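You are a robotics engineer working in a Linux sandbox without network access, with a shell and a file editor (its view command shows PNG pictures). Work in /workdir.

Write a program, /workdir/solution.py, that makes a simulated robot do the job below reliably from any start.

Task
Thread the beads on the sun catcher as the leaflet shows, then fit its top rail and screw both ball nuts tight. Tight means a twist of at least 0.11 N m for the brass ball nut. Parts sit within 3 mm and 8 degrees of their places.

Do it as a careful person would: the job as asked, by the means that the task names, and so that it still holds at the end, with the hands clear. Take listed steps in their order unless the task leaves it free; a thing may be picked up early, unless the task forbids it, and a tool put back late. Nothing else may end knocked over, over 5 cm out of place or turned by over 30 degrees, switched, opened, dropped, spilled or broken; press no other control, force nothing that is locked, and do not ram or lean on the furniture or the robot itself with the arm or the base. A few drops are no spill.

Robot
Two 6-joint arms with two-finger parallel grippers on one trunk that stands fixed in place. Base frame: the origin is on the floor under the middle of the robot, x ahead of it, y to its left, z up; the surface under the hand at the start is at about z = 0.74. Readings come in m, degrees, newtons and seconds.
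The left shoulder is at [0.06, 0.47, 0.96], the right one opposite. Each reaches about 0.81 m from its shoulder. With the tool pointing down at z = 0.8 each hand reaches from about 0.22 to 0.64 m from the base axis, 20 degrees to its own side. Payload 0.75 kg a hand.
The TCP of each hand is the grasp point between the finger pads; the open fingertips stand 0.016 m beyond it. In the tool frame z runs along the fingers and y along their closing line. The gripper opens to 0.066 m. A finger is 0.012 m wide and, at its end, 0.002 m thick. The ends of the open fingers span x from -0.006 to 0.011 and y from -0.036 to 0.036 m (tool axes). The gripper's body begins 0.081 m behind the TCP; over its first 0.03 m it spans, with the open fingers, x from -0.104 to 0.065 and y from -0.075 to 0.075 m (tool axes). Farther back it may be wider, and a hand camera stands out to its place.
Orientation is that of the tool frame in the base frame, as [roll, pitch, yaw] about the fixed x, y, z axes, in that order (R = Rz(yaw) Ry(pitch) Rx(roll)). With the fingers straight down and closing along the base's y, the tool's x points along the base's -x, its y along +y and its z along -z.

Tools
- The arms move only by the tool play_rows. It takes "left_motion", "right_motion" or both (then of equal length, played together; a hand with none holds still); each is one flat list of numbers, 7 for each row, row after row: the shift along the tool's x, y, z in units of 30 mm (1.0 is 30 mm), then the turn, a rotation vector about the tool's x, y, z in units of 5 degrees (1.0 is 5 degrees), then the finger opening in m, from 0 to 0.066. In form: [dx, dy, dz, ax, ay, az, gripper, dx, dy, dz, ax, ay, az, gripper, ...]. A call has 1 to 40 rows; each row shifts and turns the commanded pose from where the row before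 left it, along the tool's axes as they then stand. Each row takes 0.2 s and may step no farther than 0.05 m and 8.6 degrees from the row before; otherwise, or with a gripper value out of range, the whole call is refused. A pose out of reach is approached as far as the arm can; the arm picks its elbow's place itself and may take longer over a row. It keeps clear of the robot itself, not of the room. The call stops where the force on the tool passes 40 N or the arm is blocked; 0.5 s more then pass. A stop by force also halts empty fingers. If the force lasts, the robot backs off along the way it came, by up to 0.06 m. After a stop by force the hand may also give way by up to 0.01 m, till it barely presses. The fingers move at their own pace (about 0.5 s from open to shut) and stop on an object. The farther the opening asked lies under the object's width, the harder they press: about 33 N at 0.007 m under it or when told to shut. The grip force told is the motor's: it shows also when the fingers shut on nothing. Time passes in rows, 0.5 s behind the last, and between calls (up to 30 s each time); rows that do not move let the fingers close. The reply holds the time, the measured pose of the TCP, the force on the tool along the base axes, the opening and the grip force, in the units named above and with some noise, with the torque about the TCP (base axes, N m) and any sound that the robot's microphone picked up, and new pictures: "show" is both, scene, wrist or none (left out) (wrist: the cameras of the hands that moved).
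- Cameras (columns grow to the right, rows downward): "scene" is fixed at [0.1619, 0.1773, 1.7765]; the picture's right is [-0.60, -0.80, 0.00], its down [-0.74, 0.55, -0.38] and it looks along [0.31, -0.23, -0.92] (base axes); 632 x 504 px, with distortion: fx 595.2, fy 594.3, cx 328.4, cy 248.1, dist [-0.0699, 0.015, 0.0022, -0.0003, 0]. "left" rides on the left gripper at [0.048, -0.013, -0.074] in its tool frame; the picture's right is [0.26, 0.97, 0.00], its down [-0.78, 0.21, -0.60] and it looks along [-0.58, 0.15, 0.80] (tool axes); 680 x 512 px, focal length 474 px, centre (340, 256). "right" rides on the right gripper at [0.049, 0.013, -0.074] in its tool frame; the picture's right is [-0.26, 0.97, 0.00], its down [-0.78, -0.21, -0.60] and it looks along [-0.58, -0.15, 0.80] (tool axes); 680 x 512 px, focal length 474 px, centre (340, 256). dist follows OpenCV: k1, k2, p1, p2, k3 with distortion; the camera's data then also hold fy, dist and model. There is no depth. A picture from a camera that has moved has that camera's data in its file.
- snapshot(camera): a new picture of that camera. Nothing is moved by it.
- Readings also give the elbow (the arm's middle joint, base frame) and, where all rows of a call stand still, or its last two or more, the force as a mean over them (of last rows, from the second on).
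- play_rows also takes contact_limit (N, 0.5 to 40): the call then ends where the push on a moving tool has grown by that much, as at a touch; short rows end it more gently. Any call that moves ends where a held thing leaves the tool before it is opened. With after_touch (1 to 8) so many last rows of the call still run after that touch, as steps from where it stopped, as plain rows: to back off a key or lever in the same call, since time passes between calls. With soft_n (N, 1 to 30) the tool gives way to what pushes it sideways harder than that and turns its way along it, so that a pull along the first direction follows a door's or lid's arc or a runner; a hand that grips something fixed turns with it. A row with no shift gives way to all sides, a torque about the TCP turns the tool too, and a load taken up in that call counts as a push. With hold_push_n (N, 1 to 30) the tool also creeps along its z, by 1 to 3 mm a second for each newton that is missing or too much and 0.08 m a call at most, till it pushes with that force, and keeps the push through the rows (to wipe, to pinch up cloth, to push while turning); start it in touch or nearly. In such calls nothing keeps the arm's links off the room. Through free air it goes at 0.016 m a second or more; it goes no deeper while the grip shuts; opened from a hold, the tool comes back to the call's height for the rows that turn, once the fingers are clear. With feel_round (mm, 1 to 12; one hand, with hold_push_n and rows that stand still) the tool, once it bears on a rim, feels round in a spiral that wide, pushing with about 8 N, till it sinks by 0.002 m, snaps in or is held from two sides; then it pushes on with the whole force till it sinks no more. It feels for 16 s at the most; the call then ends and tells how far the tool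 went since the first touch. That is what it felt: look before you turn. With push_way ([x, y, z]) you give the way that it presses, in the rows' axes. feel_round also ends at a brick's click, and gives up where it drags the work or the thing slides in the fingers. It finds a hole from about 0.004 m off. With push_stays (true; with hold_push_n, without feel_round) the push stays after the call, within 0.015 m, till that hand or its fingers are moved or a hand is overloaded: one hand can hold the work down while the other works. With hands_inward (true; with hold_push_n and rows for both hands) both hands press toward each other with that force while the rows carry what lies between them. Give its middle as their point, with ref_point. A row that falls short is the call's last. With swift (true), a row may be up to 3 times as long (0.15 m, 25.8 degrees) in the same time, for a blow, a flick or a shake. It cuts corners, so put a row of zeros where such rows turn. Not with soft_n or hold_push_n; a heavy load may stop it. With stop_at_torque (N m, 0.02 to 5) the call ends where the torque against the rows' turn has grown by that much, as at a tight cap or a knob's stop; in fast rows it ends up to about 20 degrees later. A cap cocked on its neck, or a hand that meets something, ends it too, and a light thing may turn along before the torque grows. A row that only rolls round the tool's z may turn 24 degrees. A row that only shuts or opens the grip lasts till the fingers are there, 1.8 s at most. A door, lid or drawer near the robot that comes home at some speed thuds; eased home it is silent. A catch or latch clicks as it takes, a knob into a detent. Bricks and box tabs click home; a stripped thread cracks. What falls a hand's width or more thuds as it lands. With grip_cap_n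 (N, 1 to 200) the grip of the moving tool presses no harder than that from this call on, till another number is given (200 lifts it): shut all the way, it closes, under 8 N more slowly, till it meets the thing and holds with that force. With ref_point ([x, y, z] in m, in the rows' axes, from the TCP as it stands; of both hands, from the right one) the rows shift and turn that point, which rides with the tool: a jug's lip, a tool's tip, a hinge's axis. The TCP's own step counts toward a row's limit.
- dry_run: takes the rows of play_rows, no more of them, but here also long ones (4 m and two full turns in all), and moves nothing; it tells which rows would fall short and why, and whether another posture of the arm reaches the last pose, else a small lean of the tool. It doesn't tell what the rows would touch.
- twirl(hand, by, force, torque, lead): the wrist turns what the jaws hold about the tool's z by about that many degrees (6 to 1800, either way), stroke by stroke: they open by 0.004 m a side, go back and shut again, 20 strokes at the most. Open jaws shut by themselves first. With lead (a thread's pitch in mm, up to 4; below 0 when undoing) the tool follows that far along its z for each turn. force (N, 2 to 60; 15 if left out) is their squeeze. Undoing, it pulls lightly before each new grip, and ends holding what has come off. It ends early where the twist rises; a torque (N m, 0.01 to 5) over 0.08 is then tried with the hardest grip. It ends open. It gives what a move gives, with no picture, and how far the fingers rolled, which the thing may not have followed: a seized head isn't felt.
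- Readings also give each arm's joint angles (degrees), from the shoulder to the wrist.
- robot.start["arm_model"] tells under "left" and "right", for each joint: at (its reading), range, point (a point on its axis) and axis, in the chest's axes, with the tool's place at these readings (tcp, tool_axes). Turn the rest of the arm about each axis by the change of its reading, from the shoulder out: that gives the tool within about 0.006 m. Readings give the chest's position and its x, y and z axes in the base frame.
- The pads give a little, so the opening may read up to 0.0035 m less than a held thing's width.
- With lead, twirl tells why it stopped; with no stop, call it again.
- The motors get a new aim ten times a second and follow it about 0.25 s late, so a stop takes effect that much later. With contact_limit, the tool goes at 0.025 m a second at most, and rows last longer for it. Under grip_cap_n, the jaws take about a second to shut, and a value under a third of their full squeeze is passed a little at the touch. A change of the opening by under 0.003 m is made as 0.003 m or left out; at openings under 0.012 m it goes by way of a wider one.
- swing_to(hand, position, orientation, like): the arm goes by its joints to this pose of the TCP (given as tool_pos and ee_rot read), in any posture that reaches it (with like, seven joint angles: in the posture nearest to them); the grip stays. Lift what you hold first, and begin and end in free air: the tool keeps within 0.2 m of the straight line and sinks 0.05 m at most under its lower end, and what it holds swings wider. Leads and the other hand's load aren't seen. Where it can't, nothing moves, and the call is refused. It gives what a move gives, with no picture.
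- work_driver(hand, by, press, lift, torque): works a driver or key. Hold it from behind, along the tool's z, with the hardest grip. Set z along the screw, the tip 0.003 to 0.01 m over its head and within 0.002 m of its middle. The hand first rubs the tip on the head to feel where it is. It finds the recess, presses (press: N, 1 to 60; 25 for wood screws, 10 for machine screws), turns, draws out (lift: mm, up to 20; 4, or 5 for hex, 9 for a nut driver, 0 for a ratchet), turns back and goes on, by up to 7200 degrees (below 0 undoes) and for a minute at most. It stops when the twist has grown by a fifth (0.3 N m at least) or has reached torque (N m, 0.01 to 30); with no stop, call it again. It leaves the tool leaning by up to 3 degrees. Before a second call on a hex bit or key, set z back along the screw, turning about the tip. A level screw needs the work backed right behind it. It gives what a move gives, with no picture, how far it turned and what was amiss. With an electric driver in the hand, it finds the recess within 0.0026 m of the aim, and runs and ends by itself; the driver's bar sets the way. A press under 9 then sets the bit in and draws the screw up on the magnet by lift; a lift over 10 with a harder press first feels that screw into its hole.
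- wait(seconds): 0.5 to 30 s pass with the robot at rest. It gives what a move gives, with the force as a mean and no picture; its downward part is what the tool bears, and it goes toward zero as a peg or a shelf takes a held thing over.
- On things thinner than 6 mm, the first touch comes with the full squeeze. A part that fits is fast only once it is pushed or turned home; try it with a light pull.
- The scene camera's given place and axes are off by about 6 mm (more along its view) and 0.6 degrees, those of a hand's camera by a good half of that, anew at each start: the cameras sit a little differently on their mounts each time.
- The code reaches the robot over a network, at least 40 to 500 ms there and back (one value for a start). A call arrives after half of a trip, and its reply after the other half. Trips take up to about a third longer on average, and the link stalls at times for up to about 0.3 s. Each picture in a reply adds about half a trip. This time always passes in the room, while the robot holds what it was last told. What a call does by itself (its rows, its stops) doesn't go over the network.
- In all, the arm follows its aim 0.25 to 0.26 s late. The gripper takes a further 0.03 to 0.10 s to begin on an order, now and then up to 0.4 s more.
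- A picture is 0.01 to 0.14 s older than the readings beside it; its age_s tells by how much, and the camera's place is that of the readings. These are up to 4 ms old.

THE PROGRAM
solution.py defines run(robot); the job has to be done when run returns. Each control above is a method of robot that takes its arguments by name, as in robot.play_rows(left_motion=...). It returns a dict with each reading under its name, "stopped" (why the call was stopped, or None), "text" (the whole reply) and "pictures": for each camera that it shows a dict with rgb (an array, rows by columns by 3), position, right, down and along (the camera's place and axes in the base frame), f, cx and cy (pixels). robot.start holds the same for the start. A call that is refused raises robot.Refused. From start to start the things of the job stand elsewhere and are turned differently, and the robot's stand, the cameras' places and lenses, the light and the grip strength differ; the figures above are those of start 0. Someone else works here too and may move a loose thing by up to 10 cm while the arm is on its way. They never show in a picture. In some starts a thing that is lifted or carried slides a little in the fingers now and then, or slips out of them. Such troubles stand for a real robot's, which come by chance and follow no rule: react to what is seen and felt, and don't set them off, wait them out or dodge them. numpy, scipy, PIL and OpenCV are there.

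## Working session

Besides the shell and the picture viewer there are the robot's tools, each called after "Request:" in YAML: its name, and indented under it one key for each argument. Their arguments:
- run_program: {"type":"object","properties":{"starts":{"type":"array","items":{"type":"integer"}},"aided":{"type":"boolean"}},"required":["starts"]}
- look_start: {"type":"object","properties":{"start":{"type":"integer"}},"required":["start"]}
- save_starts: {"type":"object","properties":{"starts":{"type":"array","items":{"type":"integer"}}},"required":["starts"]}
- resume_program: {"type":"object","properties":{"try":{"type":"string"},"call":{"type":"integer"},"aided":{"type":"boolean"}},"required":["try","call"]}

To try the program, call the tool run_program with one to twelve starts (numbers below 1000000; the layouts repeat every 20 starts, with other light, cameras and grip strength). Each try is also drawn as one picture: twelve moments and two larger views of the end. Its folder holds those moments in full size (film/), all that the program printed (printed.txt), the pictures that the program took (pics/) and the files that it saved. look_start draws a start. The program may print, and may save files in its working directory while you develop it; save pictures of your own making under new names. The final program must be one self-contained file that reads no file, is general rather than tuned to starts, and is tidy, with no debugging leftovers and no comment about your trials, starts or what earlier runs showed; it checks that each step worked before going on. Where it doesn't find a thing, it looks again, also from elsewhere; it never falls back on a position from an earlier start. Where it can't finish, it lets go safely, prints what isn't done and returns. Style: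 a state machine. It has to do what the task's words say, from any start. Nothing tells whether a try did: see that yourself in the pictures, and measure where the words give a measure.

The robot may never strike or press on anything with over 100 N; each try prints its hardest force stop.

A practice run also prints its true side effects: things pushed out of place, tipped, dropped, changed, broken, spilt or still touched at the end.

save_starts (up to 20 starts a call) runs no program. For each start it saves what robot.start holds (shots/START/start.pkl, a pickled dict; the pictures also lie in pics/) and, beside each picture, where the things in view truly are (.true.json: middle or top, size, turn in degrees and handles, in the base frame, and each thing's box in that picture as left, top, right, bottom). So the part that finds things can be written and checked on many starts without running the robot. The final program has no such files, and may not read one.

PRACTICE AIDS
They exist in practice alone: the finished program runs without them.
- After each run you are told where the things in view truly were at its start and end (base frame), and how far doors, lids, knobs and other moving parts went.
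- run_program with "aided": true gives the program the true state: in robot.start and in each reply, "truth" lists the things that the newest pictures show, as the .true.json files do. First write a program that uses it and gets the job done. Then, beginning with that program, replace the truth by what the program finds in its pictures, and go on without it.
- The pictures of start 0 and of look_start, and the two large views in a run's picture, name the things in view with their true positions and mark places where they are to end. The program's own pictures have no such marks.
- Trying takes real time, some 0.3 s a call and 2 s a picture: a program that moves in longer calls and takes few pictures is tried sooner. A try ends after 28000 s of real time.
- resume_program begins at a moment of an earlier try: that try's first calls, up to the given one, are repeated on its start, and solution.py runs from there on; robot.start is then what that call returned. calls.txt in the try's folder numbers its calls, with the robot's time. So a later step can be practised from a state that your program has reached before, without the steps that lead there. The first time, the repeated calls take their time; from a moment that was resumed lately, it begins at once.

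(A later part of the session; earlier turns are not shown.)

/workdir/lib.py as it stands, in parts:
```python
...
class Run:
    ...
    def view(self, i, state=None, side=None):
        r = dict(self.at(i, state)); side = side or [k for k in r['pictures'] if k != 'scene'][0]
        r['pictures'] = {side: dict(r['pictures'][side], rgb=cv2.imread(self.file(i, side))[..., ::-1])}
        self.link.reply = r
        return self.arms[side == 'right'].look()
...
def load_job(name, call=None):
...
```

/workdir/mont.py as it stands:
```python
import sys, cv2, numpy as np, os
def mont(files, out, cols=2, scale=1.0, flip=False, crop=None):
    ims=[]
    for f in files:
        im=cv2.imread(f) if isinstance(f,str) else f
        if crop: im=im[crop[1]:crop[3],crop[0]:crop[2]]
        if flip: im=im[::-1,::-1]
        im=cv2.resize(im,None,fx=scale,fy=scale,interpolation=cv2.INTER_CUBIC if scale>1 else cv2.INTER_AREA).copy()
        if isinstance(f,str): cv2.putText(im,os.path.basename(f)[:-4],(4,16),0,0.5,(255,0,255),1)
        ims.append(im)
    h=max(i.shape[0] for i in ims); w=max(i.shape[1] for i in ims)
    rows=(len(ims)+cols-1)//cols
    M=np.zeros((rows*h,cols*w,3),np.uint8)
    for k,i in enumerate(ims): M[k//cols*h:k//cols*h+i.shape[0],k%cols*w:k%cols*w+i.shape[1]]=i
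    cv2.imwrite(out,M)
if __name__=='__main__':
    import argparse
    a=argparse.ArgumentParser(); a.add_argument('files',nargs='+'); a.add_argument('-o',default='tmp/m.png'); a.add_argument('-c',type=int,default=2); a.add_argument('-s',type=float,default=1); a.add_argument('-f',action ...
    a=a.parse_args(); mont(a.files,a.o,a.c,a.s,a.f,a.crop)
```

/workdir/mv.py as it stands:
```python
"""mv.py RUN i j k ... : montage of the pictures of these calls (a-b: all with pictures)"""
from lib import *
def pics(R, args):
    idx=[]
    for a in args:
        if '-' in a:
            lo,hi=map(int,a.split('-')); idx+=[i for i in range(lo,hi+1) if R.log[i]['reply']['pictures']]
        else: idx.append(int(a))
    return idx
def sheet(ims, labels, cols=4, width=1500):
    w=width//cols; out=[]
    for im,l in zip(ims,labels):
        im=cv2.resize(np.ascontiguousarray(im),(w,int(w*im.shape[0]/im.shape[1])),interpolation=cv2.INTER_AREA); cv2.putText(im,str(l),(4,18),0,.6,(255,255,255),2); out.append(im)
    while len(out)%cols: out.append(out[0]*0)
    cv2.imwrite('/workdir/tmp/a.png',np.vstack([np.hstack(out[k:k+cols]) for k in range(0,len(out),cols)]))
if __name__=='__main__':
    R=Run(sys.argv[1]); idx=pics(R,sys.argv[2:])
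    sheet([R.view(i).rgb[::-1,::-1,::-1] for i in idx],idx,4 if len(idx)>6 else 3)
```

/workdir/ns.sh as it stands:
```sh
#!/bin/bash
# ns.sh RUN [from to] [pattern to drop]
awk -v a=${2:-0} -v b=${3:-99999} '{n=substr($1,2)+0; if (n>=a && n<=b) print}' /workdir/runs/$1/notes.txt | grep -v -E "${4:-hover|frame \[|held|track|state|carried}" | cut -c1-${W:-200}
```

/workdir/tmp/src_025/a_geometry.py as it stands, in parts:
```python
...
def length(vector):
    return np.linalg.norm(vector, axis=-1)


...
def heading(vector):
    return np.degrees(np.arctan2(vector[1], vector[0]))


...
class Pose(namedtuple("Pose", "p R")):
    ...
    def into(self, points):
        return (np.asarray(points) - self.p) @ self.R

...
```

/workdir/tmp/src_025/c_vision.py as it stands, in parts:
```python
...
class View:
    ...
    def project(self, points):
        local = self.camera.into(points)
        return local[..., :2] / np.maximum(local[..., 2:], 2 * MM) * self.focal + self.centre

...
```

```bash
cd /workdir; W=240 ./ns.sh 026_start13 170 520 "hover [0-9]|frame \[|carried|stroke N|state|surveyed" | head -90; grep -h -E "tight |collar" runs/026_*/notes.txt | cut -c1-330
```

```text
[170 326s] check [337.28 -32.57 -34.98] [-0.01 -0.15  0.01  0.24  0.04  0.21] [25.  3.  0.  0.  0.] [36  8  0  0  0] absent: [3. 2. 0. 0. 0.]
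[170 326s] chosen Step(kind='yellow', x=0, z=51.7) left [0.35 0.38 0.75]
[171 331s] track yellow bead [349.95 381.72 749.92] 0 [61.  0. 17.  0.  0.] [73  0 20  0  0]
[171 331s] mounting 14.166 [(-86.946, -25, 0.035), (-181.110, -25, 0.035)]
[172 335s] track yellow bead [350.03 381.4  749.92] 0 [67.  0. 17.  0.  0.] [75  0 20  0  0]
[172 335s] mounting 14.166 [(-87.000, -25, 0.035), (-181.110, -25, 0.035)]
[181 349s] track yellow bead [350.01 381.93 749.95] 0 [75.  0. 15.  0.  0.] [90  0 24  0  0]
[184 352s] grasp yellow bead (-87.000, -25, 0.035) at [4.22 1.25 9.84] left -0.374
[186 356s] held yellow bead 20.1 [ 1.98 -0.38  1.23 -0.07  0.01 -0.13] [4.15 0.01 9.71] [51.  0. 29.  0.  0.] [69  0 29  0  0] 1 -4
[187 361s] held yellow bead 20.1 [-0.04 -0.56 -0.02 -0.13 -0.04 -0.13] [ 4.02 -0.04  9.58] [54.  0. 20.  0.  0.] [69  0 30  0  0] 39 10
[188 363s] held yellow bead 20.1 [ 0.24  0.19  0.13  0.02 -0.03 -0.01] [ 4.04 -0.06  9.57] [59.  0. 19.  0.  0.] [69  0 30  0  0] 39 6
[192 370s] hover touch 2 [-1.81  2.52 -0.47] 6.7
[194 372s] held yellow bead 20.1 [ 1.15  0.69  0.86  0.13 -0.24 -0.05] [ 2.72  0.09 12.16] [52.  0.  2.  0.  0.] [67  0 29  0  0] 39 40 SLID [20.09  0.82  5.41  0.06 -0.18  0.07] [38. 21.  0.  0.  0.]
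[194 372s] TROUBLE the yellow bead has turned in the fingers
[196 380s] held yellow bead 20.1 [0.16 0.51 0.14 0.04 0.01 0.  ] [ 2.69  0.16 12.28] [50. 20.  0.  0.  0.] [68 25  0  0  0] 1 0
[200 384s] put yellow bead left -1.387 lean 23.060
[220 429s] chosen Step(kind='green', x=-40, z=51.7) right [ 0.42 -0.4   0.75]
[221 440s] track green bead [ 415.24 -400.22  754.91] 0 [ 0. 79.  0.  0. 21.  0.  0.] [ 0 84  0  0 21  0  0]
[221 440s] mounting 20.734 [(-88.904, -25, 0.036), (-27.967, -25, 0.036)]
[226 446s] track green bead [ 415.22 -400.17  754.92] 0 [ 0. 88.  0.  0. 18.  0.  0.] [  0 102   0   0  26   0   0]
[229 450s] grasp green bead (-88.904, -25, 0.036) at [ 4.67 -2.04  9.81] left -0.544
[231 453s] held green bead 22.0 [-2.31  0.96 -0.66  0.06 -0.31 -0.33] [ 4.72 -0.31  9.49] [ 0. 68.  0.  0. 23.  0.  0.] [ 0 85  0  0 32  0  0] 39 22
[232 458s] held green bead 22.0 [-0.25 -0.04 -0.21  0.06 -0.02  0.  ] [ 4.78 -0.33  9.49] [ 0. 69.  0.  0. 21.  0.  0.] [ 0 84  0  0 32  0  0] 39 -2
[233 460s] held green bead 22.0 [-0.19 -0.12 -0.11 -0.02  0.05  0.  ] [ 4.77 -0.28  9.49] [ 0. 65.  0.  0. 29.  0.  0.] [ 0 83  0  0 32  0  0] 1 6
[239 469s] held green bead 22.0 [ 0.07  0.05 -0.02  0.03 -0.02 -0.04] [ 4.8  -0.3   9.46] [ 0. 54.  0.  0. 22.  0.  0.] [ 0 84  0  0 32  0  0] 39 38 SLID [ 1.67  0.06 -2.19  0.23 -0.03 -0.41] [ 0. 63.  0.  0. 30.  0.  0.]
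[239 469s] over [-0.63  0.2   2.27] lean 0.772
[244 474s] touch False [ -0.05  -0.3  -11.92] [0.2, 0.6, 0.0]
[245 474s] held green bead 22.0 [-0.03 -0.1  -0.03  0.03  0.   -0.08] [ 4.81 -0.36  9.4 ] [ 0. 57.  0.  0. 24.  0.  0.] [ 0 84  0  0 32  0  0] 1 0
[245 474s] in [ -0.31  -0.41 -11.8 ] 0.510 [-1.0, -0.6, 1.4]
[248 482s] check [337.03 -32.56 -34.91] [-0.35 -0.15  0.03 -0.21  0.18  0.09] [ 0. 30.  0.  6.  0.  0.  0.] [ 0 42  0  9  0  0  0] absent: [0. 0. 0. 1. 0. 0. 0.]
[248 482s] chosen Step(kind='yellow', x=0, z=51.7) left [0.34 0.38 0.75]
[250 489s] track yellow bead [346.01 377.97 749.94] 0 [65.  0. 19.  0.  0.] [74  0 20  0  0]
[250 489s] mounting 19.382 [(-87.848, -25, 0.035), (-181.130, -25, 0.035)]
[256 498s] track yellow bead [345.96 378.25 749.96] 0 [74.  0. 11.  0.  0.] [90  0 24  0  0]
[259 501s] grasp yellow bead (-87.848, -25, 0.035) at [ 4.98 -0.42 10.15] left -0.376
[261 504s] held yellow bead 20.1 [-0.89  1.18 -0.14  0.16 -0.02  0.14] [ 5.14 -0.02 10.3 ] [46.  0. 24.  0.  0.] [69  0 29  0  0] 1 -8
[262 510s] held yellow bead 20.1 [-0.08 -0.99 -0.06 -0.17 -0.04 -0.17] [ 4.97 -0.06 10.12] [56.  0. 20.  0.  0.] [69  0 30  0  0] 39 12
[263 512s] held yellow bead 20.1 [ 0.08  0.22  0.02  0.02 -0.   -0.03] [ 4.99 -0.06 10.1 ] [52.  0. 19.  0.  0.] [70  0 30  0  0] 39 10
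[277 533s] held yellow bead 20.1 [ 0.05  0.1   0.03  0.03  0.   -0.02] [ 5.01 -0.06 10.08] [60.  0. 17.  0.  0.] [70  0 30  0  0] 39 16
[277 533s] over [-0.21 -0.91  6.02] lean 0.384
[283 542s] held yellow bead 20.1 [ 0.06  0.24  0.06  0.01 -0.   -0.02] [ 5.03 -0.06 10.06] [60.  0. 14.  0.  0.] [70  0 30  0  0] 39 18
[283 542s] over [-1.07 -0.5   5.49] lean 0.324
[288 548s] touch False [-0.07 -0.58 -9.66] [1.4, -0.5, 1.3]
[289 549s] held yellow bead 20.1 [-0.22 -0.2  -0.05  0.03 -0.01 -0.06] [ 5.06 -0.07 10.  ] [55.  0. 19.  0.  0.] [70  0 30  0  0] 39 9
[289 549s] in [-0.54 -0.55 -9.87] 0.189 [0.7, -0.4, 0.5]
[292 557s] check [337.14 -32.91 -34.99] [-0.04  0.08 -0.02  0.23 -0.07  0.43] [28.  4.  0.  0.  0.] [42  9  0  0  0] absent: [0. 0. 0. 0. 0.]
[292 557s] chosen Step(kind='green', x=40, z=51.7) left [0.34 0.26 0.75]
[293 562s] track green bead [342.89 263.7  754.91] 0 [ 0. 64.  0.  0. 15.  0.  0.] [ 0 80  0  0 20  0  0]
[293 562s] mounting 39.728 [(-86.104, -25, 0.036), (-209.483, -25, 0.036)]
[297 568s] track green bead [342.96 263.62 754.94] 0 [ 0. 67.  0.  0. 24.  0.  0.] [ 0 95  0  0 24  0  0]
[300 571s] grasp green bead (-86.104, -25, 0.036) at [ 4.66 -0.66 10.7 ] left 0.253
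[302 579s] TROUBLE the green bead isn't in the fingers
[322 625s] chosen Step(kind='green', x=40, z=51.7) left [0.32 0.27 0.75]
[324 637s] track green bead [322.63 266.56 749.87] 55 [ 0. 43.  0. 15.  0.  0.  0.] [ 0 72  0 15  0  0  0]
[324 637s] mounting 26.058 [(92.235, -25, 0.036), (-209.462, -25, 0.036)]
[324 637s] regrasp 10.163 ((272.867, 15, 0.035), array([0.4 , 0.27, 0.75]), -150.796, 14.999)
[325 649s] track green bead [322.15 267.79 749.89] 56 [ 0. 46.  0. 13.  0.  0.  0.] [ 0 75  0 15  0  0  0]
[333 661s] track green bead [322.29 267.6  749.95] 57 [ 0. 54.  0. 17.  0.  0.  0.] [ 0 95  0 19  0  0  0]
[335 663s] grasp green bead (272.867, 15, 0.035) at [ 9.2 -0.8 16.6] left 7.919
[335 663s] TROUBLE the fingers don't get down around the green bead
[355 708s] chosen Step(kind='green', x=40, z=51.7) left [0.32 0.27 0.75]
[357 722s] track green bead [322.42 266.77 749.89] 56 [ 0. 41.  0. 14.  0.  0.  0.] [ 0 71  0 15  0  0  0]
[357 722s] mounting 27.979 [(92.241, -25, 0.036), (-209.462, -25, 0.036)]
[357 722s] regrasp 10.599 ((272.696, 35, 0.035), array([0.4 , 0.27, 0.75]), -150.796, 34.999)
[358 735s] track green bead [322.37 267.94 749.87] 55 [ 0. 44.  0. 11.  0.  0.  0.] [ 0 75  0 15  0  0  0]
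[364 744s] track green bead [322.28 268.07 749.82] 56 [ 0. 60.  0. 16.  0.  0.  0.] [  0 100   0  20   0   0   0]
[366 747s] grasp green bead (272.696, 35, 0.035) at [10.46 -1.53 16.25] left 9.066
[366 747s] TROUBLE the fingers don't get down around the green bead
[386 794s] chosen Step(kind='green', x=40, z=51.7) left [0.32 0.27 0.75]
[388 808s] track green bead [322.21 266.77 749.91] 55 [ 0. 44.  0. 15.  0.  0.  0.] [ 0 71  0 15  0  0  0]
[388 808s] mounting 30.077 [(92.218, -25, 0.036), (-209.460, -25, 0.036)]
[388 808s] regrasp 10.129 ((273.176, -5, 0.035), array([0.4 , 0.27, 0.75]), 59.203, 4.999)
[389 821s] track green bead [322.21 267.6  749.91] 55 [ 0. 49.  0. 14.  0.  0.  0.] [ 0 74  0 15  0  0  0]
[393 827s] track green bead [322.07 267.65 749.92] 56 [ 0. 51.  0. 16.  0.  0.  0.] [ 0 90  0 18  0  0  0]
[395 829s] grasp green bead (273.176, -5, 0.035) at [ 3.5   0.44 17.04] left 7.073
[395 829s] TROUBLE the fingers don't get down around the green bead
[415 875s] chosen Step(kind='green', x=40, z=51.7) left [0.32 0.27 0.75]
[417 888s] track green bead [322.15 266.82 749.83] 55 [ 0. 46.  0. 14.  0.  0.  0.] [ 0 71  0 15  0  0  0]
[417 888s] mounting 30.658 [(92.219, -25, 0.036), (-209.466, -25, 0.036)]
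[417 888s] regrasp 9.774 ((93.387, -30, 0.035), array([0.4 , 0.27, 0.75]), -120.796, 29.999)
[421 896s] track green bead [322.28 266.74 749.9 ] 57 [ 0. 57.  0. 18.  0.  0.  0.] [ 0 88  0 18  0  0  0]
[423 898s] grasp green bead (93.387, -30, 0.035) at [-3.33  1.16 16.3 ] left 8.828
[423 898s] TROUBLE the fingers don't get down around the green bead
[443 944s] chosen Step(kind='green', x=40, z=51.7) left [0.32 0.27 0.75]
[445 957s] track green bead [321.78 266.96 750.01] 57 [ 0. 44.  0. 11.  0.  0.  0.] [ 0 70  0 14  0  0  0]
[445 957s] mounting 77.631 [(92.199, -10, 0.036), (-219.446, -10, 0.036)]
[445 957s] regrasp 11.511 ((90.614, -10, 0.035), array([0.4 , 0.27, 0.76]), -120.796, 9.999)
[446 965s] track green bead [322.49 266.32 749.85] 56 [ 0. 43.  0. 14.  0.  0.  0.] [ 0 71  0 14  0  0  0]
[450 971s] track green bead [322.2  266.27 749.95] 58 [49.  0.  0. 13.  0.  0.  0.] [91  0  0 17  0  0  0]
[452 973s] grasp green bead (90.614, -10, 0.035) at [ 0.39  1.32 17.55] left 7.946
[891 1710s] collar [-0.06  1.34  5.5 ] 0.6 [  0.   0. -12.]
[913 1733s] tight 0.186 0.06 [ 0.06  0.1   0.14  0.12  0.15  0.14  0.12  0.1   0.08  0.06  0.1   0.03 -0.02 -0.04 -0.02 -0.1   0.02  0.09  0.15  0.16  0.25] -0.3 27.9 [16.1 16.1 16.1 16.2 16.2 16.5 16.5 16.7 16.7 16.7 16.7 16.5 16.4 16.2 16.1 15.8 15.5 15.5 15.5 15.5 15.5]
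[1012 1930s] collar [0.07 1.55 3.85] 2.3 [  0.   0. -12.]
[1037 1956s] not tight 0.100 0.05 [ 0.14  0.08  0.08  0.08  0.08  0.06  0.05  0.03 -0.05 -0.03  0.05  0.08  0.13  0.03  0.11  0.01  0.06  0.09  0.03  0.07  0.06  0.09  0.02  0.05] 4.2 28.1 [16.5 16.5 16.7 16.7 16.7 16.5 16.5 16.4 16.1 15.8 15.5 15.5 15.5 15.5 15.5 15.5 15.5 15.5 15.5 15.5 15.5 15.5 15.5 15.5]
[1050 1972s] collar [-0.29  1.28  3.94] 0.8 [  0.   0. -12.]
[1060 1983s] tight 0.176 0.05 [-0.12 -0.05 -0.04  0.04  0.08  0.1   0.12  0.23  0.18] 1.2 28.1 [16.1 16.  15.7 15.5 15.5 15.5 15.5 15.5 15.7]
[835 1590s] collar [ 1.78 -0.04  5.35] 0.8 [ 0.  0. -4.]
[850 1606s] tight 0.186 0.05 [ 0.07  0.05  0.05  0.01 -0.01  0.03 -0.11  0.    0.07  0.12  0.12  0.21  0.16  0.19] 2.2 33.0 [16.4 16.4 16.4 16.1 16.1 15.7 15.7 15.7 15.4 15.4 15.4 15.4 15.4 15.7]
[986 1868s] collar [1.2  1.02 5.52] 3.2 [  0.   0. -10.]
[1008 1892s] tight 0.226 0.05 [ 0.    0.03  0.02 -0.07 -0.01  0.06  0.14  0.14  0.14  0.05  0.06  0.04  0.06  0.04  0.05  0.09  0.09  0.07  0.1   0.3   0.28] -0.2 32.6 [16.4 16.4 16.1 15.7 15.7 15.7 15.7 15.7 15.7 15.7 15.7 15.7 15.7 15.7 15.7 15.7 15.7 15.7 15.7 15.7 15.7]
[808 1872s] collar [1.14 0.33 5.49] 1.8 [  0.   0. -10.]
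[830 1904s] tight 0.181 0.045 [ 0.03  0.12  0.16  0.15  0.16  0.12  0.17  0.1   0.07  0.09  0.07  0.04  0.07  0.04 -0.03 -0.    0.03  0.12  0.16  0.14  0.24] 2.8 32.4 [16.2 16.2 16.2 16.2 16.4 16.5 16.5 16.7 16.7 16.7 16.7 16.5 16.4 16.2 16.  15.7 15.5 15.5 15.5 15.5 15.5]
[927 2145s] collar [-0.84  0.86  5.62] -0.1 [ 0.  0. -8.]
[939 2163s] tight 0.166 0.05 [-0.02 -0.05  0.02  0.01  0.01  0.04  0.11  0.08  0.18  0.14  0.18] 2.6 31.7 [16.1 16.  15.8 15.7 15.5 15.5 15.5 15.5 15.5 15.5 15.5]
[788 1625s] collar [0.64 0.82 4.46] 0.0 [  0.   0. -12.]
[809 1650s] tight 0.210 0.05 [ 0.08  0.12  0.18  0.16  0.13  0.13 -0.01  0.11  0.08  0.03  0.01  0.01 -0.03 -0.06 -0.01 -0.07  0.01  0.17  0.23  0.23] -0.4 32.6 [16.2 16.2 16.2 16.2 16.5 16.5 16.5 16.5 16.5 16.5 16.5 16.2 16.2 15.9 15.7 15.4 15.4 15.4 15.4 15.4]
[904 1863s] collar [1.29 0.55 5.55] 0.4 [ 0.  0. -8.]
[911 1872s] tight 0.173 0.05 [0.1  0.14 0.12 0.19 0.14 0.19] 2.8 33.2 [15.9 15.9 15.9 16.2 16.2 16.2]
[715 1480s] collar [0.85 0.14 5.14] -0.2 [ 0.  0. -6.]
[725 1493s] tight 0.17 0.06 [ 0.05 -0.09  0.07  0.07  0.12  0.15  0.15  0.17  0.19] 2.2 29.8 [16.1 15.8 15.8 15.5 15.5 15.5 15.5 15.5 15.5]
[818 1697s] collar [1.96 0.26 5.22] 0.4 [ 0.  0. -2.]
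[828 1709s] tight 0.193 0.06 [-0.02  0.02  0.08  0.09  0.12  0.09  0.19  0.2   0.19] 0.3 29.8 [16.1 15.8 15.8 15.8 15.8 15.5 15.5 15.5 15.5]
```

View /workdir/runs/026_start12/film.png

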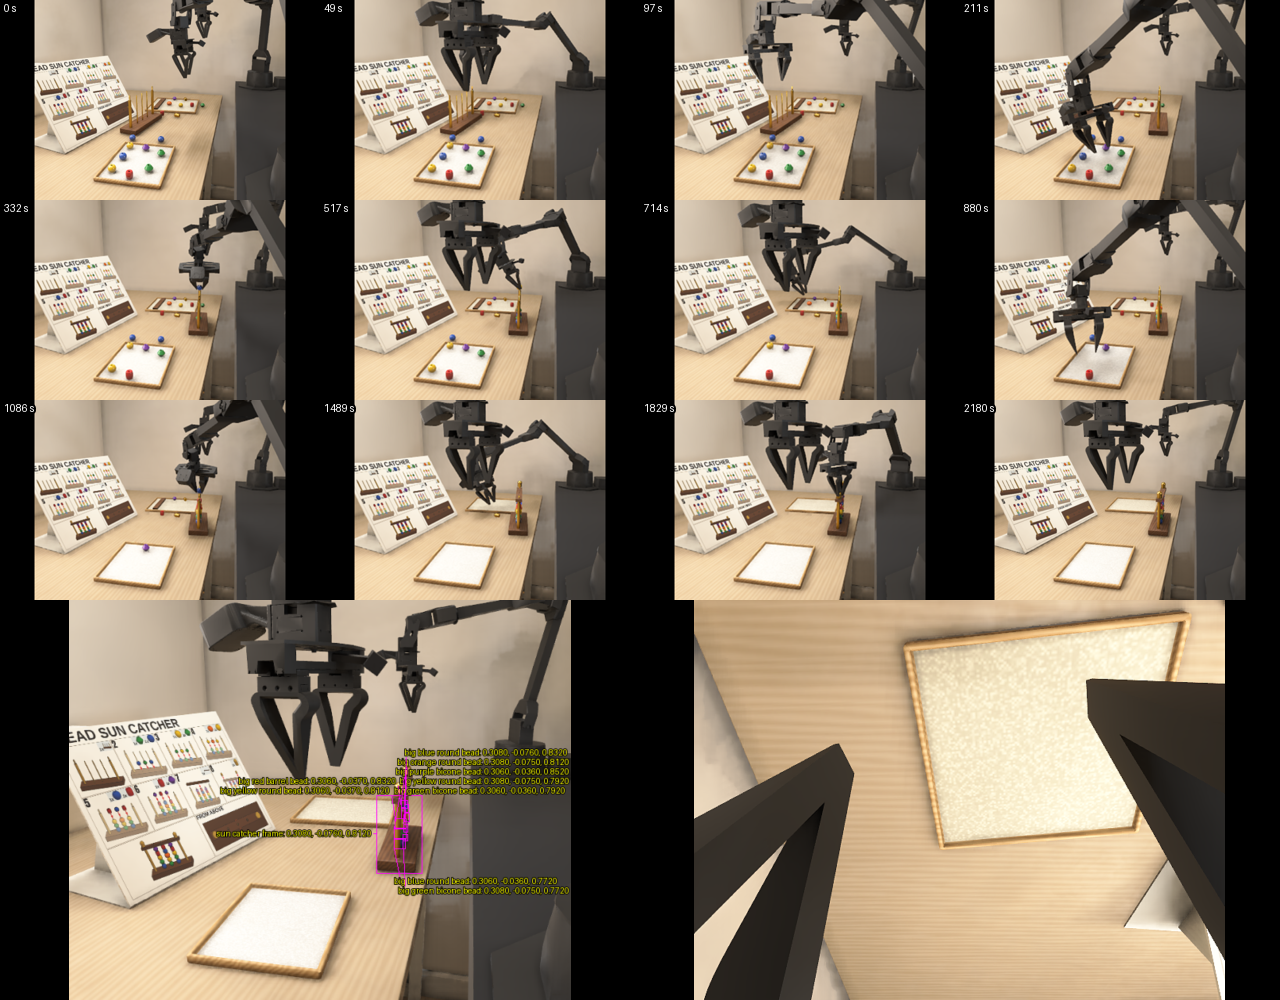

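```bash
cd /workdir && sed -n 80,120p lib.py; rm -f tmp/a.png; python - <<'E'
from mv import *
R,job,st=load_job('026_start13',324)
print([(t.p,heading(t.R[:,0]),s) for t,s in job.room.trays],job.room.near_edge)
ims=[];L=[]
for i in (27,28,297,302,324,333):
    v=R.view(i); im=v.rgb[...,::-1].copy()
    B=job.room.fixtures; B=B[length(B[:,:3]-[.33,.27,.75])<.25]
    for b in B:
        px=v.project(b[:3]); d=v.camera.into(b[:3])[2]
        if d>0.02: cv2.circle(im,tuple(int(x) for x in px),int(b[3]*474/d),(0,0,255),1)
    ims.append(np.ascontiguousarray(im[::-1,::-1])); L.append(i)
sheet(ims,L,3,1500)
E
```

```text
    return R, job, C[call][0]
def draw_room(room, extra=(), name='tmp/a.png'):
    im = np.full((700, 1100, 3), 255, np.uint8)
    px = lambda p: (int(500 - p[1] * 1000), int(800 - p[0] * 1000))
    for b in room.balls():
        if b[2] < .8: cv2.circle(im, px(b), int(b[3] * 1000), (120, 120, 120), 1)
    for p in room.loose:
        cv2.putText(im, p.kind[:3], px(p.pose.p), 0, .4, (200, 0, 0))
        cv2.line(im, px(p.pose.p), px(p.pose.p + p.pose.axis * .03), (0, 0, 255), 2)
    for p in extra: cv2.circle(im, px(p), 3, (0, 160, 0), -1)
    cv2.imwrite(name, im)
[(array([0.41, 0.25, 0.75]), np.float64(-1.0), (0.168, 0.22)), (array([ 0.42, -0.3 ,  0.75]), np.float64(0.0), (0.24, 0.24))] 0.19400000000000006
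```

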